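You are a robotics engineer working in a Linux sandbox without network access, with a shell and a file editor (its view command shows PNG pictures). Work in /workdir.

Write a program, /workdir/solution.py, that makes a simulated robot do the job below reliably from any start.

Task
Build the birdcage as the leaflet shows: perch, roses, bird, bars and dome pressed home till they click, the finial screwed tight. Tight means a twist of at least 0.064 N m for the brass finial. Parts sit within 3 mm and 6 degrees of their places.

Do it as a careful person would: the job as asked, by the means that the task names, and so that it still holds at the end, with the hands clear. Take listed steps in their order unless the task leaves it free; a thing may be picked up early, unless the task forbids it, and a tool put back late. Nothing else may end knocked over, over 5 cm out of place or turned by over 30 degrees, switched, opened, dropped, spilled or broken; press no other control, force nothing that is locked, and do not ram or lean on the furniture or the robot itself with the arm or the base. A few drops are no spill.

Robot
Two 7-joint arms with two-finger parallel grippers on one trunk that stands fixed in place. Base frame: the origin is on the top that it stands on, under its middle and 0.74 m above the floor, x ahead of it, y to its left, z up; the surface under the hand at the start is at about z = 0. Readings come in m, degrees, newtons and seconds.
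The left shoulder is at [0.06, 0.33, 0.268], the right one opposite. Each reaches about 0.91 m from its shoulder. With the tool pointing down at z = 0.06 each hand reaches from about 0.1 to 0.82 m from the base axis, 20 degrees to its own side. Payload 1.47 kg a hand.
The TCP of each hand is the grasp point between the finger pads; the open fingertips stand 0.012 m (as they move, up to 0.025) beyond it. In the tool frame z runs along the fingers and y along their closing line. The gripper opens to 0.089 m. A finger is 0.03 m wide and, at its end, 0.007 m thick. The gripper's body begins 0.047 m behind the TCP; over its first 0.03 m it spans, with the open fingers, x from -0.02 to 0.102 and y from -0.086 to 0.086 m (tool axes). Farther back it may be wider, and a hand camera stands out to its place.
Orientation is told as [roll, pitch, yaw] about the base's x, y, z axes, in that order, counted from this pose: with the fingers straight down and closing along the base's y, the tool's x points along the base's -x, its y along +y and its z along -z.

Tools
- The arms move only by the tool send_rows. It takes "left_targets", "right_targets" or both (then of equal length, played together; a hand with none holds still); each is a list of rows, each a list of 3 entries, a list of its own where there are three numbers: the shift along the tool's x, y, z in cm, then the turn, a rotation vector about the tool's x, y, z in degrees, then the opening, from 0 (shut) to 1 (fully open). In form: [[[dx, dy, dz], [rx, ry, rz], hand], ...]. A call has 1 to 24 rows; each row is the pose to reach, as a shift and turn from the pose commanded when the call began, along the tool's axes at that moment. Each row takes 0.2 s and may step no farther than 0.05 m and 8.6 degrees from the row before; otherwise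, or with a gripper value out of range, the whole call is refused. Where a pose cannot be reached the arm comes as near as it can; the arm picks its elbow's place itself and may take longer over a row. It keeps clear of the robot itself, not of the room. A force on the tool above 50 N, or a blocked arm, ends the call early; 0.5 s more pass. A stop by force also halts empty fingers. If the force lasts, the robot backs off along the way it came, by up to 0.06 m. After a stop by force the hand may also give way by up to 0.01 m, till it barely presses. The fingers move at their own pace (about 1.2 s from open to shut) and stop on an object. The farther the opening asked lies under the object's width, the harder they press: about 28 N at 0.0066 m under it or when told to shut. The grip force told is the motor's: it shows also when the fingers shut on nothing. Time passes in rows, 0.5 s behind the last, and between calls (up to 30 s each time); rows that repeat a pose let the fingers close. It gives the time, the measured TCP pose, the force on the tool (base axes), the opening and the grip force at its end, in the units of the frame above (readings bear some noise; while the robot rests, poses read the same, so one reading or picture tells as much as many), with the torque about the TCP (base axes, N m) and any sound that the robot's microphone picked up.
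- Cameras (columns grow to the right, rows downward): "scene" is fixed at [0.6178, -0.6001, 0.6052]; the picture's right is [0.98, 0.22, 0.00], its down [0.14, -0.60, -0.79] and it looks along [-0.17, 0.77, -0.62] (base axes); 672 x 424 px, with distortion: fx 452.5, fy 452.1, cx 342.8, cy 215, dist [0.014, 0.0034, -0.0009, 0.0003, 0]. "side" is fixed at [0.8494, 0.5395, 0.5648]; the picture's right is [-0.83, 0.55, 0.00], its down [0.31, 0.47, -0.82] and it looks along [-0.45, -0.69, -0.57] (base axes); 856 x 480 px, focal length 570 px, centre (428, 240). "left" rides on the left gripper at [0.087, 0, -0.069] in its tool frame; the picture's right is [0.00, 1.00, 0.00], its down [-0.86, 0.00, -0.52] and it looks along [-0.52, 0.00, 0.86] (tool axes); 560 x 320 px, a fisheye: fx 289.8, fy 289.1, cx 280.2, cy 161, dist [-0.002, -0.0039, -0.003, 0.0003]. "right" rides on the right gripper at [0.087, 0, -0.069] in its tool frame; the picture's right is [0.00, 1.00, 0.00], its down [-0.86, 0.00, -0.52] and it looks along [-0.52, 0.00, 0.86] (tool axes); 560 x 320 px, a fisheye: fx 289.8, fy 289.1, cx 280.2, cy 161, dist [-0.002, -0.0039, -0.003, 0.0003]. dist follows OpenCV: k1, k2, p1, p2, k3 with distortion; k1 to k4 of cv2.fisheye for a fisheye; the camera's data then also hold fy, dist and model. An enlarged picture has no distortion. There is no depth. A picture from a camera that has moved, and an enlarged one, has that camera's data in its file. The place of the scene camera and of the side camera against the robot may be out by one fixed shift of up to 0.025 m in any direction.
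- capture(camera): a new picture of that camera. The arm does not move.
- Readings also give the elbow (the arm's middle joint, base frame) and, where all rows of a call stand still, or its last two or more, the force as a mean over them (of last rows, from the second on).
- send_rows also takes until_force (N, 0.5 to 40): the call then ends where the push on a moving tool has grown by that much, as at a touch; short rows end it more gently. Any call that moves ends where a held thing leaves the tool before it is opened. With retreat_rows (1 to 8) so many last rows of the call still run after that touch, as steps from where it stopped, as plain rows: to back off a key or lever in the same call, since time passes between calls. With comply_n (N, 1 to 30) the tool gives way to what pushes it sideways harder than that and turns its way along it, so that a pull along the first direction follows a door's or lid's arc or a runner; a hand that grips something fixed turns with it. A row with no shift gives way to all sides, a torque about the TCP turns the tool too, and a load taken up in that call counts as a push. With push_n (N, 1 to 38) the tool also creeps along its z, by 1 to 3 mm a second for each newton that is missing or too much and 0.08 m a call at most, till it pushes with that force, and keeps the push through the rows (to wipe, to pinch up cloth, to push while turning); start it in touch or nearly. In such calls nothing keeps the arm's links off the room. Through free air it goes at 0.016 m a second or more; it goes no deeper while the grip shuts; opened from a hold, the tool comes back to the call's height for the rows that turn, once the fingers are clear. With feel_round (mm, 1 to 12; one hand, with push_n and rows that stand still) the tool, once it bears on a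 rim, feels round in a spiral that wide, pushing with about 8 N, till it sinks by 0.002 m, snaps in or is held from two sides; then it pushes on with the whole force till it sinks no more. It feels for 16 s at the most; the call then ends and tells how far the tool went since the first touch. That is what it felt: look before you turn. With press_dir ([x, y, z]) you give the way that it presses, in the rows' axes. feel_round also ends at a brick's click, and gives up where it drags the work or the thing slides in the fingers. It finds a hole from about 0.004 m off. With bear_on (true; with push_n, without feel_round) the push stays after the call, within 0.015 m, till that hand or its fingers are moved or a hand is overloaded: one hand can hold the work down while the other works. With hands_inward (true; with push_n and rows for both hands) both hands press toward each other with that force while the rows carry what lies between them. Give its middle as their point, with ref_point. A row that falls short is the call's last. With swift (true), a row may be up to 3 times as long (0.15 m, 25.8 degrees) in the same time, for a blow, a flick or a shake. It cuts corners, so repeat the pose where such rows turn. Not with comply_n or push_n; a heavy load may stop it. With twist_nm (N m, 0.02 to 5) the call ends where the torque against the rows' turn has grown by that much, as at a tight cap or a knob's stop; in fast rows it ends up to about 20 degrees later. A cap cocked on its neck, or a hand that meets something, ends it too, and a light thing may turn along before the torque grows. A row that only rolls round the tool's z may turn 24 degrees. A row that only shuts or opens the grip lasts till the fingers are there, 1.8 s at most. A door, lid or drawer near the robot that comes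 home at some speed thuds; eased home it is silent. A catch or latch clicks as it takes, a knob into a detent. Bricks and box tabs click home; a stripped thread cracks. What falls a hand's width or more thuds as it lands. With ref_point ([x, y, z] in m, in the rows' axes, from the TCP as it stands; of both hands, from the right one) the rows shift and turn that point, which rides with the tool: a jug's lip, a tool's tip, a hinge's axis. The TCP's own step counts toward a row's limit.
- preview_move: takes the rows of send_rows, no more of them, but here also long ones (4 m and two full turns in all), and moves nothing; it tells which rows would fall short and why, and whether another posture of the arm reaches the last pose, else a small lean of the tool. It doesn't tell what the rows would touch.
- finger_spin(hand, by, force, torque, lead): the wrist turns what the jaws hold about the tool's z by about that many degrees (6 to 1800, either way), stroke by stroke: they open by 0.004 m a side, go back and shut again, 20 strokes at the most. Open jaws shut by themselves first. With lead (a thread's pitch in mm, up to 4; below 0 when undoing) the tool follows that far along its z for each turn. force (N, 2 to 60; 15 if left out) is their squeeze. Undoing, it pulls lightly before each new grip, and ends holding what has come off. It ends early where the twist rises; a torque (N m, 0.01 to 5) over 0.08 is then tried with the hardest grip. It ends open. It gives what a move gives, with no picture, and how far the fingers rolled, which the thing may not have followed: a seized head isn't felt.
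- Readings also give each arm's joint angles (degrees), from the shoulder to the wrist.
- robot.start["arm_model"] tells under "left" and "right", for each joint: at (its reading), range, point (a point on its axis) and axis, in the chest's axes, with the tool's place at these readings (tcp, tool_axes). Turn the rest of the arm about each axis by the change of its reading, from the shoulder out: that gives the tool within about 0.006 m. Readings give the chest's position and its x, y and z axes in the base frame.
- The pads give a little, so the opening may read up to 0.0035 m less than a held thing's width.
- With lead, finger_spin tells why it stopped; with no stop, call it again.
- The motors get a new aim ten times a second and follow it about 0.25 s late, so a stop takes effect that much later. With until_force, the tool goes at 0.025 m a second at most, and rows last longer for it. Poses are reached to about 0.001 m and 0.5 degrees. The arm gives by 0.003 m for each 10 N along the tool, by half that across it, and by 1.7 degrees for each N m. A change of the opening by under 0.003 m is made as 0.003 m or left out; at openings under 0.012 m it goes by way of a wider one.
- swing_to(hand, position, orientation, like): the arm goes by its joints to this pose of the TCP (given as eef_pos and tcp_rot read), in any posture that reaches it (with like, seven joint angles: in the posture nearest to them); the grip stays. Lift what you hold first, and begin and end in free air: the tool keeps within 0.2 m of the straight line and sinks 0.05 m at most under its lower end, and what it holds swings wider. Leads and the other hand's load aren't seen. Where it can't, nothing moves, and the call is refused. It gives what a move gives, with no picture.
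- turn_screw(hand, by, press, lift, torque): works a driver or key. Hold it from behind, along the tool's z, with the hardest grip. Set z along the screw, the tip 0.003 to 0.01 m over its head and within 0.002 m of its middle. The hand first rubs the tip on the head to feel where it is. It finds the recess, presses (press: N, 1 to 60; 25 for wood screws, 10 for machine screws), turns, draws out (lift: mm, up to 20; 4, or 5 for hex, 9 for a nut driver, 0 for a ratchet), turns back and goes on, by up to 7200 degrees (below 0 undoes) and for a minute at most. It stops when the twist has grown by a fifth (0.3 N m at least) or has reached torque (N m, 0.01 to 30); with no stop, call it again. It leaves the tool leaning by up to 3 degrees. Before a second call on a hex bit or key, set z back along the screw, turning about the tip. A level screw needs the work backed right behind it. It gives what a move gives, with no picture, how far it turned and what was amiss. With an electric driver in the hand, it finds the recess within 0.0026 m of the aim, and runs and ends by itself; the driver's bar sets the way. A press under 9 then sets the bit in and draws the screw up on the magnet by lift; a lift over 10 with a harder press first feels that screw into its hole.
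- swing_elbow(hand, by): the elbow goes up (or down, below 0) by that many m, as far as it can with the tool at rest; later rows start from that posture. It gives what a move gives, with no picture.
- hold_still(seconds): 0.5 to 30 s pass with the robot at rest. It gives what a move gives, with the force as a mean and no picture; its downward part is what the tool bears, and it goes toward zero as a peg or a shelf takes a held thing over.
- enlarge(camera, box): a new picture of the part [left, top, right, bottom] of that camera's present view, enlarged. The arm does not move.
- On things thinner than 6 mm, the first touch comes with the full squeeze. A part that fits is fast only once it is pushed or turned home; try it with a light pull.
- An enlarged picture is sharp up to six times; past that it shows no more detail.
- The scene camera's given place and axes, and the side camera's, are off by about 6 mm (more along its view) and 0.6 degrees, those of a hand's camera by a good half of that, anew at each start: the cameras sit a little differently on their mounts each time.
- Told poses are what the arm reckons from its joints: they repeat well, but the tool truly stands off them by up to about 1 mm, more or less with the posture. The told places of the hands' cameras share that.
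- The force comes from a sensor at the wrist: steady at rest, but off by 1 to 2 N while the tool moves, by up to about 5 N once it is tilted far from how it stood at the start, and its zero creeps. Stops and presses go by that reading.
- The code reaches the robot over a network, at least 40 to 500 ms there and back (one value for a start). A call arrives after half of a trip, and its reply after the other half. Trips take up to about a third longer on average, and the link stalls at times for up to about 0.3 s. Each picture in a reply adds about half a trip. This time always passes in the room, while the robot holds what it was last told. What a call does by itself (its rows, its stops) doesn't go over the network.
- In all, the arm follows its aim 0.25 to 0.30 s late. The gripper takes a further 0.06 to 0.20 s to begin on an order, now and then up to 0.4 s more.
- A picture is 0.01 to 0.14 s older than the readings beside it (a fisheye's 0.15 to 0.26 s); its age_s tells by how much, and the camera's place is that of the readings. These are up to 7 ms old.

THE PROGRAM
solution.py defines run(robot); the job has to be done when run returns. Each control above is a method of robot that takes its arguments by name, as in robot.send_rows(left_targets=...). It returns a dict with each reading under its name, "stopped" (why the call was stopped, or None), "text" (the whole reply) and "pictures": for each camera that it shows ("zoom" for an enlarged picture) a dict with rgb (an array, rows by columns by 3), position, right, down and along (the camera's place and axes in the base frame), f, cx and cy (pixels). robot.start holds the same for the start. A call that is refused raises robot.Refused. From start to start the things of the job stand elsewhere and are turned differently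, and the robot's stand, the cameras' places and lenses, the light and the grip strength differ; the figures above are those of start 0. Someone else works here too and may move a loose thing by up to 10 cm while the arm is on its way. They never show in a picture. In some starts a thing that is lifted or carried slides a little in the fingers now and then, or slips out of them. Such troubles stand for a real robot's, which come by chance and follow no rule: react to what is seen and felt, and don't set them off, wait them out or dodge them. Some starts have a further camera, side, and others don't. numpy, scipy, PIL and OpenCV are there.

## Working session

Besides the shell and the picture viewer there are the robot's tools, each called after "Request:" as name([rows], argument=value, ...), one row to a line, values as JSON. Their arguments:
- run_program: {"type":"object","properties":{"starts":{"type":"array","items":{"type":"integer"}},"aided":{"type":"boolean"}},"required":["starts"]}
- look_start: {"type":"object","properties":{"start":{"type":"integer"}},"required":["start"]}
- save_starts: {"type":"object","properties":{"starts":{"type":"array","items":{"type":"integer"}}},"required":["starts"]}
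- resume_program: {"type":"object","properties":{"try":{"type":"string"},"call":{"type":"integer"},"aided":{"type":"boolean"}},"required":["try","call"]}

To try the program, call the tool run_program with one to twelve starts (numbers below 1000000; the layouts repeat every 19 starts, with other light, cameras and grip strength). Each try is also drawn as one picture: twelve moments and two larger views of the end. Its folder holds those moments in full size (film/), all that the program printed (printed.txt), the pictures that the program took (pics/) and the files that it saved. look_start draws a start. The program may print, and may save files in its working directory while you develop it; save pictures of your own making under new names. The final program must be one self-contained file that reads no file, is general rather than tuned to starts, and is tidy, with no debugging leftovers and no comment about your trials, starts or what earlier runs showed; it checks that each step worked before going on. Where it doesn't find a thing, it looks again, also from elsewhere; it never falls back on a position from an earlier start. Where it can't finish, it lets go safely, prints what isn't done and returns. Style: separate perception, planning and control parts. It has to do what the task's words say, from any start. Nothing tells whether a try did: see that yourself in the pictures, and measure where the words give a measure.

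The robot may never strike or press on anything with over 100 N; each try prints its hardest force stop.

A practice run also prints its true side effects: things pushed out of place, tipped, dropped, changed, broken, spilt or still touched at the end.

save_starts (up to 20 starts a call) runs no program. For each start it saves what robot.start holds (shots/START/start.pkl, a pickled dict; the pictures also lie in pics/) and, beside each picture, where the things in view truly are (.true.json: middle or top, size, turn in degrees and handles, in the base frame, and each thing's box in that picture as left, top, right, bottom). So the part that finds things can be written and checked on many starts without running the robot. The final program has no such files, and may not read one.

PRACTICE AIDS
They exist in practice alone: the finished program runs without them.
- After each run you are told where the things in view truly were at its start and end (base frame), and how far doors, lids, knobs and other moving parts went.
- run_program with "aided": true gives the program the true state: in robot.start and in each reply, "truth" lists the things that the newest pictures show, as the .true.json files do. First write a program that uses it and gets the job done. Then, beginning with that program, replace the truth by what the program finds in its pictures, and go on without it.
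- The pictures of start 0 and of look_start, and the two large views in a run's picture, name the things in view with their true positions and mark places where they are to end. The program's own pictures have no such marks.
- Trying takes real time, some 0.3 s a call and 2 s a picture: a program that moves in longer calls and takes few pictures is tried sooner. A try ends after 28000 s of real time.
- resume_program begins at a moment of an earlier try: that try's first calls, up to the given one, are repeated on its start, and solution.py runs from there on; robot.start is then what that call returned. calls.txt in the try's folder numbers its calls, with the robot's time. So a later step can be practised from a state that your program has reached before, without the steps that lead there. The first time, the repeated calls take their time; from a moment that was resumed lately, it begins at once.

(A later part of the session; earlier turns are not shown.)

```bash
cd /workdir; ls -la . src dev; wc -l src/*.py; cat src/a_geometry.py src/b_shapes.py
```

```text
.:
total 64
drwxr-xr-x 10 agent agent  4096 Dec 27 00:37 .
drwxr-xr-x 22 root  root   4096 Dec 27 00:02 ..
drwxr-xr-x  2 agent agent  4096 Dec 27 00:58 dev
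-rw-r--r--  1 agent agent   805 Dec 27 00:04 dump.py
-rw-r--r--  1 agent agent   811 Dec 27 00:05 grid.py
drwxr-xr-x  2 agent agent  4096 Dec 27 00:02 pics
drwxr-xr-x 24 agent agent  4096 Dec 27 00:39 runs
drwxr-xr-x 21 agent agent  4096 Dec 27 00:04 shots
-rw-r--r--  1 agent agent 13862 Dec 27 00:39 solution.py
drwxr-xr-x  2 agent agent  4096 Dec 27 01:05 src
drwxr-xr-x  3 agent agent  4096 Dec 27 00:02 start0
drwxr-xr-x  2 agent agent  4096 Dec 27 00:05 v
drwxr-xr-x  2 agent agent  4096 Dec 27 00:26 x

dev:
total 68
drwxr-xr-x  2 agent agent 4096 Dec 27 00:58 .
drwxr-xr-x 10 agent agent 4096 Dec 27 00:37 ..
-rw-r--r--  1 agent agent 2391 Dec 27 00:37 collect.py
-rw-r--r--  1 agent agent 4269 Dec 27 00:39 collect2.py
-rw-r--r--  1 agent agent 5167 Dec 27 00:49 eyes.pkl
-rw-r--r--  1 agent agent 3865 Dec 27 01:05 lib.py
-rw-r--r--  1 agent agent 1323 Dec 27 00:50 refine.py
-rw-r--r--  1 agent agent  441 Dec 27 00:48 t1.py
-rw-r--r--  1 agent agent 2384 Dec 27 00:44 t2.py
-rw-r--r--  1 agent agent  705 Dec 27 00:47 t3.py
-rw-r--r--  1 agent agent 1773 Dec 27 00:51 t4.py
-rw-r--r--  1 agent agent  840 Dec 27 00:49 t5.py
-rw-r--r--  1 agent agent 1233 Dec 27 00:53 t6.py
-rw-r--r--  1 agent agent 1250 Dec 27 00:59 t7.py
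-rw-r--r--  1 agent agent  696 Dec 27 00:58 t8.py

src:
total 80
drwxr-xr-x  2 agent agent  4096 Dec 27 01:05 .
drwxr-xr-x 10 agent agent  4096 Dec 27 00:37 ..
-rw-r--r--  1 agent agent  2693 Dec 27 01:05 a_geometry.py
-rw-r--r--  1 agent agent  8046 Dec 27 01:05 b_shapes.py
-rw-r--r--  1 agent agent 13720 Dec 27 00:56 c_vision.py
-rw-r--r--  1 agent agent 11395 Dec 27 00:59 d_finding.py
-rw-r--r--  1 agent agent 20785 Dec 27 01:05 e_planning.py
-rw-r--r--  1 agent agent  7812 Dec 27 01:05 f_control.py
   95 src/a_geometry.py
  164 src/b_shapes.py
  276 src/c_vision.py
  211 src/d_finding.py
  382 src/e_planning.py
  172 src/f_control.py
 1300 total
"""Builds the birdcage: perch, roses, bird, bars, ring, dome and finial, in the leaflet's order.

The file has six parts: geometry, the shapes of the parts, perception, planning, control and the job.
Lengths are in metres and angles in degrees, except in the shapes, which are given in millimetres.
"""
import functools
import itertools
from dataclasses import dataclass, replace

import cv2
import numpy as np
from scipy.spatial import cKDTree
from scipy.spatial.transform import Rotation

# ======================================================================================================
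# Geometry: a pose is a 4 x 4 matrix
# ======================================================================================================

MM = 0.001
X, Y, Z = np.eye(3)
ORIGIN = np.zeros(3)
FINGERS_DOWN = np.diag([-1.0, 1.0, -1.0])


def unit(vector):
    vector = np.asarray(vector, float)
    return vector / np.linalg.norm(vector)


def turn(axis, angle):
    return cv2.Rodrigues(unit(axis) * np.radians(angle))[0]


def turn_vector(rotation):
    return Rotation.from_matrix(rotation).as_rotvec()


def heading(angle):
    return turn(Z, angle)[:, 0]


def bearing(vector):
    return np.degrees(np.arctan2(vector[1], vector[0]))


def angle_between(a, b):
    return np.degrees(np.arccos(np.clip(unit(a) @ unit(b), -1, 1)))


def axes(z, x):
    """The rotation with this z axis whose x axis lies nearest to x."""
    z = unit(z)
    x = unit(x - z * (z @ x))
    return np.column_stack([x, np.cross(z, x), z])


def pose(rotation=np.eye(3), position=ORIGIN):
    result = np.eye(4)
    result[:3, :3], result[:3, 3] = rotation, position
    return result


def inverse(frame):
    return pose(frame[:3, :3].T, -frame[:3, :3].T @ frame[:3, 3])


def carry(frame, points):
    return np.asarray(points) @ frame[:3, :3].T + frame[:3, 3]


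def shifted(frame, shift):
    return pose(frame[:3, :3], frame[:3, 3] + shift)


def twisted(frame, twist, pivot):
    """The frame shifted by twist[:3] and turned about the pivot by the rotation vector twist[3:]."""
    rotation = cv2.Rodrigues(np.asarray(twist[3:], float))[0]
    return pose(rotation, pivot - rotation @ pivot + twist[:3]) @ frame


def twist_to(start, end):
    """The shift and the rotation vector, about the start's origin, that lead from one pose to another."""
    return np.r_[end[:3, 3] - start[:3, 3], turn_vector(end[:3, :3] @ start[:3, :3].T)]


def between(start, end, share):
    return twisted(start, twist_to(start, end) * share, start[:3, 3])


def fingers_down(position, yaw):
    return pose(turn(Z, yaw) @ FINGERS_DOWN, position)


def backed(tool, distance):
    return shifted(tool, -distance * tool[:3, 2])


# ======================================================================================================
# Shapes: unions of convex solids, each given by points on its surface. A part's origin is the middle of
# the face with which it bears on its seat, and its z axis points up when it is fitted.
# ======================================================================================================

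class Shape:
    """solids make the outline; each of the rings is a centre and the radii of level circles that show there."""

    def __init__(self, solids, rings=()):
        self.solids = [np.asarray(solid) * MM for solid in solids]
        self.rings = [(np.array(centre) * MM, np.array(radii) * MM) for centre, *radii in rings]
        self.known_by_rings = len(rings) > 4
        points = np.vstack(self.solids)
        self.middle = (points.min(0) + points.max(0)) / 2
        self.radius = np.linalg.norm(points - self.middle, axis=1).max()
        self.cloud = thinned(points, 2 * MM)


def thinned(points, spacing):
    return points[np.unique(np.round(points / spacing), axis=0, return_index=True)[1]]


def circle(radius, height, count=48):
    angles = np.linspace(0, 2 * np.pi, count, endpoint=False)
    return np.column_stack([radius * np.cos(angles), radius * np.sin(angles), np.full(count, height)])


def lathe(*profile, count=48):
    """A convex solid of revolution through these (height, radius) pairs."""
    heights, radii = np.array(profile, float).T
    levels = np.union1d(heights, np.arange(heights[0], heights[-1], 4))
    return np.vstack([circle(np.interp(z, heights, radii), z, count) for z in levels])


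def ellipsoid(centre, radii, pitch=0, count=500):
    heights = np.linspace(-1, 1, count)
    angles = np.arange(count) * np.pi * (3 - np.sqrt(5))
    widths = np.sqrt(1 - heights ** 2)
    ball = np.column_stack([widths * np.cos(angles), widths * np.sin(angles), heights])
    return (ball * radii) @ turn(Y, pitch).T + centre


def rod(start, end, radius, end_radius=None):
    along = np.subtract(end, start)
    profile = (0, radius), (np.linalg.norm(along), radius if end_radius is None else end_radius)
    return carry(pose(axes(along, Y), start), lathe(*profile, count=16))


def block(low, high, spacing):
    """Points on the faces of a box."""
    ticks = [np.linspace(a, b, int(abs(b - a) / spacing) + 2) for a, b in zip(low, high)]
    points = np.stack(np.meshgrid(*ticks), axis=-1).reshape(-1, 3)
    return points[np.any((points == low) | (points == high), axis=1)]


def annulus(inner, outer, bottom, top, pieces=24):
    edges = [circle(radius, z, 4 * pieces) for radius in (inner, outer) for z in (bottom, top)]
    return [np.vstack([np.roll(edge, -4 * piece, 0)[:5] for edge in edges]) for piece in range(pieces)]


def spun(points, angles):
    return [np.asarray(points) @ turn(Z, angle).T for angle in angles]


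# The plinth's x axis points to the side on which the roses stand.
BAR_ANGLES = 22.5 + 45 * np.arange(8)
BAR_HOLES = spun([52, 0, 0], BAR_ANGLES)
ROSE_HOLES = [np.array([19.9, side * 21, 0]) for side in (-1, 1)]

PLINTH = Shape([np.vstack([lathe((-17, 63), (-4, 63), (0, 60.5), count=96)] + [circle(r, 0) for r in range(5, 60, 5)])],
               [(ORIGIN, 4.15, 5.55)] + [(hole, 2.2, 3.65) for hole in ROSE_HOLES]
               + [(hole, 3.1, 4.55) for hole in BAR_HOLES])
PERCH = Shape([lathe((-10, 2.9), (-8.9, 3.95), (0, 3.95)), lathe((0, 9), (2.8, 9), (6.5, 5)),
               lathe((6.5, 5), (16.4, 6.75), (29.5, 5)), lathe((29.5, 5), (33.5, 7), (40, 7), (41, 6.1))])
ROSE = Shape([lathe((-9, 1.1), (-7.9, 1.9), (0, 1.9)), lathe((0, 4.8), (1, 5)),
              lathe((1.5, 13), (4, 15), (10, 13), (13, 7))])
BIRD = Shape([lathe((-9, 1.1), (-7.9, 1.9), (0, 1.9)), lathe((0, 5), (3, 5)),
              ellipsoid((0, 0, 12.2), (17.4, 10.8, 11)), ellipsoid((-12.3, 0, 24.2), (7.45, 7.45, 7.45)),
              rod((-18, 0, 24.2), (-24.7, 0, 24.2), 2, 0.2), ellipsoid((20, 0, 20), (11.9, 5.9, 2.2), -32)]
             + [ellipsoid((3.4, side * 8.3, 14.5), (11.5, 3, 5.2), -14) for side in (-1, 1)])
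BAR = Shape([lathe((-10, 2), (-9, 2.95), (0, 2.95)), lathe((0, 5), (3.7, 5), (6.5, 3.2)), lathe((6.5, 3), (88, 3)),
             lathe((88, 3), (93, 6), (99.3, 6), (100, 5.3)), lathe((100, 2.95), (107, 2.95), (110, 1.5))])
RING = Shape(annulus(43, 61, 0, 9), [((0, 0, 9), 43.3), ((0, 0, 9), 60.5)]
             + [(hole + (0, 0, 9), 3.4) for hole in BAR_HOLES])
RIB = [(45 * np.cos(angle), 0, 3.3 + 45 * np.sin(angle)) for angle in np.radians(np.linspace(0, 78, 7))]
DOME = Shape(annulus(40, 42.8, -7, 0) + annulus(40, 48, 0, 3.2)
             + [piece for ends in zip(RIB, RIB[1:]) for piece in spun(rod(*ends, 1.6), BAR_ANGLES)]
             + [lathe((45, 11), (61, 11), (62, 10)), lathe((62, 3), (70, 3), (71, 2.2))],
             [((0, 0, 3.2), 40), ((0, 0, 62), 10), ((0, 0, 71), 2.2)])
FINIAL = Shape([lathe((0, 9.3), (3, 12), (12, 12), (22, 3)), lathe((22, 3), (27, 1))])
STAND = Shape([lathe((-14, 9), (0, 6.5))], [(ORIGIN, 6.5)])


@dataclass(frozen=True, eq=False)
class Kind:
    name: str
    shape: Shape
    colour: str
    count: int
    period: int          # the turn about its z axis after which it looks the same; 0 for a round thing
    rests: tuple         # the ways it may rest: (what is up in its own frame, mm above the surface)
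    peg: float = 0.0     # how far it reaches into its seat

    def alike(self, place, step=15):
        """All the poses that can't be told from this one."""
        if not self.period:
            place = pose(axes(place[:3, 2], Z + X / 20), place[:3, 3])
        return [place @ pose(turn(Z, angle)) for angle in range(0, 360, self.period or step)]


plinth = Kind('plinth', PLINTH, 'mint', 1, 360, ((Z, 0),))
ring = Kind('ring', RING, 'mint', 1, 45, ((Z, 8), (Z, 0)), 10 * MM)
dome = Kind('dome', DOME, 'white', 1, 45, ((Z, 0),), 7 * MM)
bird = Kind('bird', BIRD, 'blue', 1, 360,
            ((Z, 5), *(((-0.07, side * 0.94, tilt), 0) for side in (-1, 1) for tilt in (-0.35, 0.35))), 9 * MM)
rose = Kind('rose', ROSE, 'mauve', 2, 0, ((Z, 0), (Z, 5), ((0.65, 0, 0.76), 0), (-Z, 0)), 9 * MM)
finial = Kind('finial', FINIAL, 'brass', 1, 0, ((Z, 0), (X, 0), ((0.79, 0, -0.61), 0)), 9 * MM)
perch = Kind('perch', PERCH, 'wood', 1, 0, (((1, 0, -0.055), 0),), 10 * MM)
bar = Kind('bar', BAR, 'white', 8, 0, ((X, 0),), 10 * MM)
stand = Kind('stand', STAND, 'wood', 24, 0, ((Z, 0),))

BOARD_HEIGHT = 11 * MM
LEAFLET_HEIGHT, LEAFLET_SLOPE = 0.27, 1.45
FULL_OPENING = 0.0888


@dataclass(eq=False)
class Thing:
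    kind: Kind
    place: np.ndarray
    score: float = 0.0

    @property
    def middle(self):
        return carry(self.place, self.kind.shape.middle)

    @property
    def cloud(self):
        return carry(self.place, self.kind.shape.cloud)


def fingertips(opening):
    """How far the fingertips stand beyond the tool's centre point; the fingers swing on 55 mm links."""
    return np.sqrt(0.055 ** 2 - (opening / 2 - 0.0089) ** 2) - 0.03


@functools.lru_cache(maxsize=None)
def gripper_boxes(opening):
    """The lowest and highest corners of boxes, in the tool's frame, that together hold the gripper."""
    tip, pad = fingertips(opening) / MM, opening / 2 / MM
    knuckle, knuckle_height = (np.interp(opening, (0, 0.03, FULL_OPENING), at) for at in ((55, 69, 89), (-25, -34, -54)))
    side = [((-16, pad, tip - 42), (16, pad + 6.5, tip)), ((-10, pad, tip - 50), (10, pad + 13.5, tip - 9)),
            ((-16, pad, -80), (16, pad + 30, tip - 42)), ((-17, pad, -95), (17, knuckle, knuckle_height))]
    other_side = [((low[0], -high[1], low[2]), (high[0], -low[1], high[2])) for low, high in side]
    body = [((-24, -54, -80), (32, 54, -45)), ((-41, -54, -190), (41, 54, -80)), ((-59, -19, -123), (-30, 19, -79)),
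            ((30, -16, -130), (80, 16, -85)), ((74, -16, -105), (112, 16, -64))]
    return np.array(side + other_side + body) * MM


@functools.lru_cache(maxsize=None)
def gripper_solids(opening):
    return [block(low, high, 6 * MM) for low, high in gripper_boxes(opening)]
```

```bash
cd /workdir; cat src/c_vision.py
```

```text
# ======================================================================================================
# Perception, part 1: pictures, and fitting the outline of a shape to the edges in them
# ======================================================================================================

DIRECTIONS = 12       # edge directions told apart when searching
CLEAR_EDGE = 2.0      # change of colour per pixel from which on an edge counts in full
COLOURS = (           # log(red / green) and log(blue / green), less those of the pink board
    ('pink', 0, 0), ('mint', -0.35, -0.08), ('mint', -0.33, -0.03), ('white', -0.22, -0.05), ('white', -0.13, -0.09),
    ('blue', -0.44, 0.09), ('mauve', -0.07, 0.22), ('mauve', 0.1, 0.35), ('wood', -0.07, -0.28),
    ('wood', 0.04, -0.38), ('brass', 0, -0.8))


def hues(rgb):
    logs = np.log(cv2.GaussianBlur(rgb.astype(np.float32), (0, 0), 0.8) + 4)
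    return logs[..., ::2] - logs[..., 1:2]


def board_hue(rgb):
    """The hue that a camera gives to the pink board, which stands for its colour cast."""
    seen = hues(rgb).reshape(-1, 2)
    pinkish = np.all(np.abs(seen - (0.3, -0.02)) < (0.17, 0.14), axis=1)
    return np.median(seen[pinkish], axis=0) if pinkish.sum() > 500 else np.array([0.29, -0.03])


class Picture:
    """The colours and the edges of one picture, and the lens that took it."""

    def __init__(self, data, cast):
        lab = cv2.cvtColor(data['rgb'].astype(np.float32) / 255, cv2.COLOR_RGB2Lab)
        self.size = np.array(lab.shape[1::-1])
        self.focal = np.array([data['f'], data.get('fy', data['f'])])
        self.centre = np.array([data['cx'], data['cy']])
        self.fisheye = np.array(data['dist']) if data.get('model') == 'fisheye' else None
        self.smooth = cv2.GaussianBlur(lab * np.float32([1, 2, 2]), (0, 0), 0.9)
        red, blue = np.moveaxis(hues(data['rgb']) - np.float32(cast), 2, 0)
        self._colours = np.argmin([(red - colour[1]) ** 2 + (blue - colour[2]) ** 2 for colour in COLOURS], axis=0)
        self._edges = {}

    def coloured(self, name):
        return np.array([colour[0] == name for colour in COLOURS])[self._colours]

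    def bent(self, angle):
        return angle * np.polyval(np.r_[self.fisheye[::-1], 1], angle ** 2)

    def project(self, points):
        if self.fisheye is None:
            flat = points[:, :2] / np.maximum(points[:, 2:], MM)
        else:
            across = np.maximum(np.hypot(points[:, 0], points[:, 1]), 1e-9)
            flat = points[:, :2] * (self.bent(np.minimum(np.arctan2(across, points[:, 2]), 1.4)) / across)[:, None]
        return flat * self.focal + self.centre

    def rays(self, pixels):
        flat = (pixels - self.centre) / self.focal
        if self.fisheye is not None:
            angle = seen = np.maximum(np.linalg.norm(flat, axis=1), 1e-9)
            for _ in range(4):
                angle = angle + seen - self.bent(angle)
            flat = flat * (np.tan(angle) / seen)[:, None]
        return np.column_stack([flat, np.ones(len(flat))])

    def contains(self, pixels, margin=2):
        return np.all((pixels >= margin) & (pixels < self.size - margin - 1), axis=-1)

    def edges(self, cell):
        """For each direction, how clear an edge across it lies in each cell of so many pixels."""
        if cell not in self._edges:
            dx, dy = (cv2.Sobel(self.smooth, -1, *order, scale=1 / 8) for order in ((1, 0), (0, 1)))
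            xx, xy, yy = (cv2.blur((a * b).sum(2), (3, 3)) for a, b in ((dx, dx), (dx, dy), (dy, dy)))
            strength = np.sqrt(xx + yy) + 1e-6
            cosine, sine = (xx - yy) / strength ** 2, 2 * xy / strength ** 2
            maps = []
            for angle in np.arange(DIRECTIONS) * 2 * np.pi / DIRECTIONS:
                agrees = np.clip(3 * (cosine * np.float32(np.cos(angle)) + sine * np.float32(np.sin(angle))) - 1.6, 0, 1)
                clear = agrees * strength ** 2 / (strength ** 2 + CLEAR_EDGE ** 2)
                maps.append(cv2.blur(clear, (cell | 1, cell | 1))[::cell, ::cell])
            self._edges[cell] = np.array(maps)
        return self._edges[cell]


@dataclass
class View:
    """A picture, the pose of its camera, and a mask of what stands in front of the things looked for."""
    picture: Picture
    camera: np.ndarray
    hidden: np.ndarray

    def project(self, points):
        return self.picture.project(carry(inverse(self.camera), np.atleast_2d(points)))

    def on_level(self, pixels, height):
        rays = self.picture.rays(np.atleast_2d(pixels)) @ self.camera[:3, :3].T
        return self.camera[:3, 3] + rays * ((height - self.camera[2, 3]) / rays[:, 2])[:, None]

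    def pixel_size(self, point):
        return np.linalg.norm(point - self.camera[:3, 3]) / self.picture.focal[0]

    def shows(self, pixels):
        return self.picture.contains(pixels) & (looked_up(self.hidden, pixels) == 0)

    def relative_to(self, frame):
        return replace(self, camera=inverse(frame) @ self.camera)

    def silhouette(self, solids, place):
        mask = np.zeros(self.hidden.shape, np.uint8)
        for solid in solids:
            local = carry(inverse(self.camera) @ place, solid)
            local = local[local[:, 2] > 5 * MM]
            if len(local) > 2:
                hull = cv2.convexHull(np.clip(self.picture.project(local), -9000, 9000).astype(np.float32))
                cv2.fillConvexPoly(mask, np.round(hull * 16).astype(np.int32), 1, shift=4)
        return mask

    def behind(self, solids, place, margin=1.5 * MM):
        """This view, with these solids added to what hides."""
        width = 2 * int(margin / self.pixel_size(place[:3, 3]) + 1.5) + 1
        return replace(self, hidden=self.hidden | cv2.dilate(self.silhouette(solids, place), np.ones((width, width))))


def looked_up(image, pixels):
    columns, rows = np.moveaxis(np.clip(np.round(pixels).astype(int), 0, np.array(image.shape[1::-1]) - 1), -1, 0)
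    return image[rows, columns]


def sampled(image, pixels):
    return cv2.remap(image, pixels.astype(np.float32), None, cv2.INTER_LINEAR, borderMode=cv2.BORDER_REPLICATE)


def along_polygon(points, pixels, spacing):
    """Evenly spaced places on a closed polygon: their points in space, their pixels and their normals."""
    sides = np.roll(pixels, -1, 0) - pixels
    lengths = np.linalg.norm(sides, axis=1) + 1e-9
    ends = np.cumsum(lengths)
    places = np.arange(spacing / 2, ends[-1], spacing)
    side = np.searchsorted(ends, places)
    share = (1 - (ends[side] - places) / lengths[side])[:, None]
    return (points[side] + share * (np.roll(points, -1, 0) - points)[side], pixels[side] + share * sides[side],
            sides[side, ::-1] * (1, -1) / lengths[side, None])


def border(solids, local, view, spacing):
    """The curve round the silhouette of solids that have this pose in the camera's frame."""
    covered, borders = np.zeros(view.hidden.shape, np.uint8), []
    for solid in solids:
        pixels = np.clip(view.picture.project(carry(local, solid)), -2000, 2000)
        hull = cv2.convexHull(pixels.astype(np.float32), returnPoints=False)[:, 0]
        cv2.fillConvexPoly(covered, np.round(pixels[hull] * 16).astype(np.int32), 1, shift=4)
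        borders.append(along_polygon(solid[hull], pixels[hull], spacing))
    return chosen(joined(borders), lambda pixels, normals: looked_up(covered, pixels + 2 * normals) == 0)


def outline(shape, place, view):
    """The visible curves of a shape, each as points in its own frame, their pixels and their normals."""
    local = inverse(view.camera) @ place
    spacing = max(2.0, 0.5 * MM / view.pixel_size(carry(place, shape.middle)))
    curves = []
    for centre, radii in shape.rings:
        if inverse(local)[2, 3] > centre[2]:
            circles = [circle(radius, 0, 48 if radius < 20 * MM else 128) + centre for radius in radii]
            curves.append(joined([along_polygon(points, view.picture.project(carry(local, points)), spacing)
                                  for points in circles]))
    if not (curves and shape.known_by_rings):
        curves.append(border(shape.solids, local, view, spacing))
    return [chosen(curve, lambda pixels, _: view.shows(pixels)) for curve in curves]


def joined(curves):
    return tuple(map(np.vstack, zip(*curves)))


def chosen(curve, test):
    keep = test(*curve[1:])
    return tuple(column[keep] for column in curve)


def best_shift(view, pixels, normals, reach, pixel_size):
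    """The shift in the picture, up to reach, that lays most of an outline on edges, and how much it lays."""
    cell = int(np.clip(0.6 * MM / pixel_size, 1, 4))
    maps = view.picture.edges(cell)
    every = max(1, len(pixels) // 200)
    steps = np.arange(-int(reach / pixel_size / cell + 1), int(reach / pixel_size / cell + 1) + 1)
    direction = np.round(np.arctan2(normals[::every, 1], normals[::every, 0]) / np.pi * DIRECTIONS).astype(int)
    cells = np.round(pixels[::every] / cell).astype(int)
    columns = np.clip(cells[:, 0, None, None] + steps[None, None, :], 0, maps.shape[2] - 1)
    rows = np.clip(cells[:, 1, None, None] + steps[None, :, None], 0, maps.shape[1] - 1)
    scores = maps[direction[:, None, None] % DIRECTIONS, rows, columns].mean(0)
    row, column = np.unravel_index(np.argmax(scores), scores.shape)
    return steps[[column, row]] * cell, scores[row, column]


def nearest_edges(view, pixels, normals, reach):
    """How far along each normal the clearest near edge lies (pixels), and how clear it is (0 to 1)."""
    steps = np.arange(-int(2 * reach) - 3, int(2 * reach) + 4) / 2
    across = pixels[:, None] + steps[:, None] * normals[:, None]
    sideways = (normals[:, ::-1] * (1, -1))[:, None]
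    left, middle, right = (sampled(view.picture.smooth, across + side * sideways) for side in (-1.5, 0, 1.5))
    profile = (left + middle + right) / 3
    change = np.linalg.norm(profile[:, 2:] - profile[:, :-2], axis=2)
    askew = np.linalg.norm(left - right, axis=2)[:, 1:-1] / 3
    inner = change[:, 1:-1]
    peaks = (inner >= change[:, :-2]) & (inner > change[:, 2:])
    worth = np.maximum(inner - askew[:, 1:-1], 0) * peaks
    best = np.argmax(np.sqrt(worth) * np.exp(-0.5 * (steps[2:-2] / reach) ** 2), axis=1)
    index = np.arange(len(best))
    before, peak, after = (change[index, best + step] for step in range(3))
    offset = steps[2:-2][best] + np.clip(0.25 * (after - before) / np.maximum(2 * peak - before - after, 1e-6), -0.5, 0.5)
    worth = worth[index, best]
    return offset, worth ** 2 / (worth ** 2 + CLEAR_EDGE ** 2)


def spread(shift, tilt):
    """How far a pose may be off: shifts in mm and turns in degrees, each one number or one per axis."""
    return np.r_[np.broadcast_to(shift, 3) * MM, np.radians(np.broadcast_to(tilt, 3))]


FIXED = spread(1e-3, 1e-3)


@dataclass
class Fit:
    place: np.ndarray
    score: float                  # the share of the visible outline that lies on edges
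    camera_error: np.ndarray      # a correction that all the cameras share, in their own axes


def fit(shape, guess, views, leeway, reach=4 * MM, pivot=None, camera_leeway=FIXED):
    """The pose near the guess at which the shape's outline lies best on the edges of all the views."""
    pivot = carry(guess, shape.middle) if pivot is None else pivot
    scale = np.r_[leeway, camera_leeway]
    free = np.flatnonzero(scale > np.r_[FIXED, FIXED])
    state = np.zeros(12)

    def placed(state):
        values = state * scale
        return twisted(guess, values[:6], pivot), twisted(np.eye(4), values[6:], ORIGIN)

    def misses(state, matches):
        place, error = placed(state)
        return np.concatenate([
            ((view.picture.project(carry(inverse(view.camera @ error) @ place, points)) - pixels) * normals).sum(1) / noise
            for view, points, pixels, normals, _, noise in matches])

    def matched(stage):
        place, error = placed(state)
        for view in views:
            seen, size = replace(view, camera=view.camera @ error), view.pixel_size(pivot)
            curves = outline(shape, place, seen)
            for points, pixels, normals in curves if stage == 'by curve' else [joined(curves)]:
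                if len(points) < 10:
                    continue
                if stage in ('as a whole', 'by curve'):
                    shift, _ = best_shift(seen, pixels, normals, reach if stage == 'as a whole' else 2.5 * MM, size)
                    yield view, points, pixels + shift, normals, np.ones(len(points)), max(MM / size, 2)
                else:
                    width = max(stage / size, 1.5)
                    offsets, clear = nearest_edges(seen, pixels, normals, width)
                    yield view, points, pixels + offsets[:, None] * normals, normals, clear, width / 2

    score = 0.0
    for stage in ['as a whole', 'by curve' if shape.known_by_rings else 1.5 * MM, MM, 0.7 * MM, 0.5 * MM, 0.35 * MM]:
        matches = list(matched(stage))
        if not matches:
            return Fit(guess, 0.0, np.eye(4))
        clear = np.concatenate([match[4] for match in matches])
        for step in range(3):
            miss = misses(state, matches)
            if step == 0:
                slopes = np.column_stack([misses(state + 1e-3 * np.eye(12)[i], matches) - miss for i in free]) / 1e-3
            weights = 0.2 * clear / (1 if step == 0 and isinstance(stage, str) else 1 + miss ** 2) ** 2
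            state[free] -= np.linalg.solve(slopes.T @ (slopes * weights[:, None]) + np.eye(len(free)),
                                           slopes.T @ (weights * miss) + state[free])
        score = float(np.mean(clear * (np.abs(misses(state, matches)) < 2)))
    place, error = placed(state)
    return Fit(place, score, error)
```

```bash
cd /workdir; cat src/d_finding.py
```

```text
# ======================================================================================================
# Perception, part 2: finding the things on the table
# ======================================================================================================

CELL = 2 * MM
TABLE = np.array([[0.18, -0.62], [0.66, 0.62]])      # the corners of the area that is searched
SEEN, SURE = 0.17, 0.35                              # scores from which on a thing is taken to be there


def area_round(point, radius):
    return np.array([point[:2] - radius, point[:2] + radius])


def cells_of(area):
    return np.stack(np.meshgrid(*(np.arange(low, high, CELL) for low, high in area.T), indexing='ij'), axis=-1)


def ground_map(views, colour, cells, height):
    """For each cell at this height, the share of the views that show this colour there; steep views count most."""
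    points = np.insert(cells.reshape(-1, 2), 2, height, axis=1)
    coloured, seen = 0, 1e-9
    for view in views:
        pixels, rays = view.project(points), view.camera[:3, 3] - points
        weight = view.shows(pixels) * (rays[:, 2] ** 2 / (rays ** 2).sum(1)) ** 4
        coloured, seen = coloured + weight * looked_up(view.picture.coloured(colour), pixels), seen + weight
    return (coloured / seen).reshape(cells.shape[:2]).astype(np.float32)


def largest_patch(views, colour, area, height):
    """The places in the largest patch of this colour, with its gaps closed and its thin parts left out."""
    cells = cells_of(area)
    mask = (ground_map(views, colour, cells, height) > 0.5).astype(np.uint8)
    for operation in (cv2.MORPH_CLOSE, cv2.MORPH_OPEN):
        mask = cv2.morphologyEx(mask, operation, np.ones((7, 7)))
    count, labels, sizes, _ = cv2.connectedComponentsWithStats(mask)
    return cells[labels == (1 + np.argmax(sizes[1:, cv2.CC_STAT_AREA]) if count > 1 else -1)]


def attitudes(kind):
    """The poses in which the kind may rest on a surface at height 0, with its middle over the origin."""
    for up, lift in kind.rests:
        level = axes(up, X + Z / 100).T
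        for angle in np.arange(0, (kind.period or 1) if abs(up[2]) == 1 else 360, 7.5):
            rotation = turn(Z, angle) @ level
            middle, lowest = rotation @ kind.shape.middle, (kind.shape.cloud @ rotation[2]).min()
            yield pose(rotation, (-middle[0], -middle[1], lift * MM - lowest))


def footprint(shape, place):
    """A filter for ground maps that gives 1 where the shape's plan is filled and all round it is empty."""
    half = int(shape.radius / CELL) + 5
    plan = np.zeros((2 * half + 1, 2 * half + 1), np.uint8)
    for solid in shape.solids:
        hull = cv2.convexHull((carry(place, solid)[:, 1::-1] / CELL + half).astype(np.float32))
        cv2.fillConvexPoly(plan, np.round(hull * 16).astype(np.int32), 1, shift=4)
    margin = cv2.dilate(plan, np.ones((7, 7))) - cv2.dilate(plan, np.ones((3, 3)))
    return (plan / plan.sum() - 0.6 * margin / margin.sum()).astype(np.float32)


def colour_share(kind, place, views):
    """How much of what the views show of the kind's silhouette has the kind's colour."""
    masks = [view.silhouette(kind.shape.solids, place) > view.hidden for view in views]
    return (sum(view.picture.coloured(kind.colour)[mask].sum() for view, mask in zip(views, masks))
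            / max(sum(mask.sum() for mask in masks), 1))


def edge_share(shape, place, view, reach):
    _, pixels, normals = joined(outline(shape, place, view))
    size = view.pixel_size(carry(place, shape.middle))
    return best_shift(view, pixels, normals, reach, size)[1] if len(pixels) >= 10 else 0.0


def distinct(things):
    """The things that fit well enough, best first, and each only once."""
    kept = []
    for thing in sorted(things, key=lambda thing: -thing.score):
        if thing.score > SEEN and all(np.linalg.norm(thing.middle - other.middle) > 0.015 for other in kept):
            kept.append(thing)
    return kept


class Scene:
    """What is known of the table: the board, the leaflet, the loose things and what is built so far."""

    def __init__(self):
        self.table_edge = TABLE[1, 0]
        self.board = pose(), np.zeros(2)      # its pose, and half its size
        self.leaflet = 0, 0, 0                # the x of its foot, and its least and greatest y
        self.loose = []
        self.plinth = None
        self.built = []                       # the fitted things, with their places told in the plinth's frame

    def cage(self):
        if self.plinth is None:
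            return []
        return [self.plinth] + [Thing(thing.kind, self.plinth.place @ thing.place) for thing in self.built]

    def things(self, besides=None):
        return [thing for thing in self.cage() + self.loose if thing is not besides]

    def of_kind(self, kind):
        return [thing for thing in self.loose if thing.kind is kind]

    def beyond_board(self, spots):
        """How far outside the board's edge these places (x, y) lie."""
        place, half = self.board
        return (np.abs((spots - place[:2, 3]) @ place[:2, :2]) - half).max(-1)

    def surface(self, spots):
        return BOARD_HEIGHT * (self.beyond_board(spots) < 0)

    def behind_leaflet(self, spots, margin=0.0):
        """How far behind the leaflet's foot these places (x, y) lie; 0 before it and beside it."""
        foot, low, high = self.leaflet
        return np.maximum(foot - spots[..., 0], 0) * (spots[..., 1] > low - margin) * (spots[..., 1] < high + margin)

    def screened(self, view, point, others):
        """The view, with those of the other things hidden that may stand between the camera and this point."""
        for thing in others:
            towards, own = point - view.camera[:3, 3], thing.middle - view.camera[:3, 3]
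            if (np.linalg.norm(np.cross(own, unit(towards))) < thing.kind.shape.radius + 0.07
                    and thing.cloud[:, 2].max() > point[2] + 2 * MM):
                view = view.behind(thing.kind.shape.solids, thing.place, 0.5 * MM)
        return view

    def read_fixtures(self, views):
        mint, pink = largest_patch(views, 'mint', TABLE, 0), largest_patch(views, 'pink', TABLE, BOARD_HEIGHT)
        if len(mint):
            self.table_edge = np.percentile(mint[:, 0], 99.5)
        if len(pink):
            centre, size, angle = cv2.minAreaRect(pink.astype(np.float32))
            self.board = pose(turn(Z, angle), (*centre, 0)), np.array(size) / 2 + 7 * MM
        white = largest_patch(views, 'white', np.array([[TABLE[0, 0], -0.45], [0.32, 0.45]]), 0)
        if len(white):
            foot = np.percentile(white[:, 0], 99)
            self.leaflet = foot + CELL, *np.percentile(white[np.abs(white[:, 0] - foot + 0.01) < 0.006, 1], (0, 100))

    def misleading(self, colour, cells):
        """Where the floor, the leaflet or the board's rim may have this colour."""
        wrong = self.behind_leaflet(cells, 0.05) > 0.012
        if colour in ('wood', 'brass', 'white'):
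            wrong |= cells[..., 0] > self.table_edge - 0.012
        if colour == 'white':
            wrong |= (self.behind_leaflet(cells - (0.012, 0)) > 0) | (np.abs(self.beyond_board(cells) + 0.005) < 0.01)
        return wrong

    def candidates(self, kind, views, area, most):
        """Groups of poses: one group for each of the spots where the colours best suit the kind."""
        places, cells = list(attitudes(kind)), cells_of(area)
        height = BOARD_HEIGHT + (17 if kind.colour == 'mint' else 9) * MM
        share = ground_map(views, kind.colour, cells, height) * ~self.misleading(kind.colour, cells)
        suits = np.array([cv2.filter2D(share, -1, footprint(kind.shape, place), borderType=cv2.BORDER_CONSTANT)
                          for place in places], np.float16)
        best, apart = suits.max(0), int(0.9 * kind.shape.radius / CELL) + 2
        for _ in range(most):
            peak = np.array(np.unravel_index(np.argmax(best), best.shape))
            if best[tuple(peak)] < 0.25:
                return
            low, high = np.maximum(peak - 4, 0), peak + 5
            near = suits[:, low[0]:high[0], low[1]:high[1]]
            group = []
            for index in np.argsort(-near.max((1, 2)))[:48]:
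                spot = area[0] + CELL * (low + np.unravel_index(np.argmax(near[index]), near.shape[1:]))
                group.append(shifted(places[index], (*spot, self.surface(spot))))
            yield group
            low = np.maximum(peak - apart, 0)
            best[low[0]:peak[0] + apart, low[1]:peak[1] + apart] = 0

    def best_fit(self, kind, places, views, others):
        """The thing of this kind, fitted from the likeliest of these poses, that the views bear out best."""
        middle = carry(places[0], kind.shape.middle)
        views = [self.screened(view, middle, others) for view in views if view.picture.contains(view.project(middle))[0]]
        views.sort(key=lambda view: view.pixel_size(middle) * (1 if view.shows(view.project(middle))[0] else 3))
        if not views:
            return Thing(kind, places[0])
        if len(places) > 3:
            places = sorted(places, key=lambda place: -sum(edge_share(kind.shape, place, view, 8 * MM)
                                                           for view in views[:2]))
        leeway = spread((5, 5, 2), (1, 1, 6) if kind in (plinth, stand) else 6)
        fits = [fit(kind.shape, place, views[:3], leeway, 8 * MM) for place in places[:3]]
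        best = max(fits, key=lambda result: result.score)
        best = max(best, fit(kind.shape, best.place, views[:3], leeway, 2 * MM), key=lambda result: result.score)
        return Thing(kind, best.place, best.score * colour_share(kind, best.place, views[:3]))

    def find(self, kind, views, area, wanted, others, guesses=()):
        """Up to so many things of this kind that the views show in the area, besides the other things."""
        found = distinct([self.best_fit(kind, [guess], views, others) for guess in guesses])
        sure = [thing for thing in found if thing.score > SURE]
        if len(sure) < wanted:
            free = views
            for thing in others + sure:
                if thing.kind.colour == kind.colour:
                    free = [view.behind(thing.kind.shape.solids, thing.place) for view in free]
            groups = self.candidates(kind, free, area, wanted - len(sure) + 2)
            found = distinct(found + [self.best_fit(kind, group, views, others + sure) for group in groups])
        return found[:wanted]

    def read_things(self, views, missing):
        """Finds the stands and the loose parts anew; missing tells how many of each kind are to be found."""
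        stands = self.find(stand, views, TABLE, stand.count, self.cage())
        seats = [pose(position=thing.place[:3, 3]) for thing in stands]
        self.loose = []
        for kind in (ring, dome, bird, rose, finial, perch, bar):
            if missing[kind]:
                self.loose += self.find(kind, views, TABLE, missing[kind], self.things(),
                                        seats if kind in (perch, bar) else ())
        lying = [thing.cloud for thing in self.of_kind(perch) + self.of_kind(finial) if abs(thing.place[2, 2]) < 0.9]
        self.loose += [thing for thing in stands
                       if all(np.linalg.norm(cloud.mean(0) - thing.middle) > np.linalg.norm(cloud.std(0)) for cloud in lying)]
```

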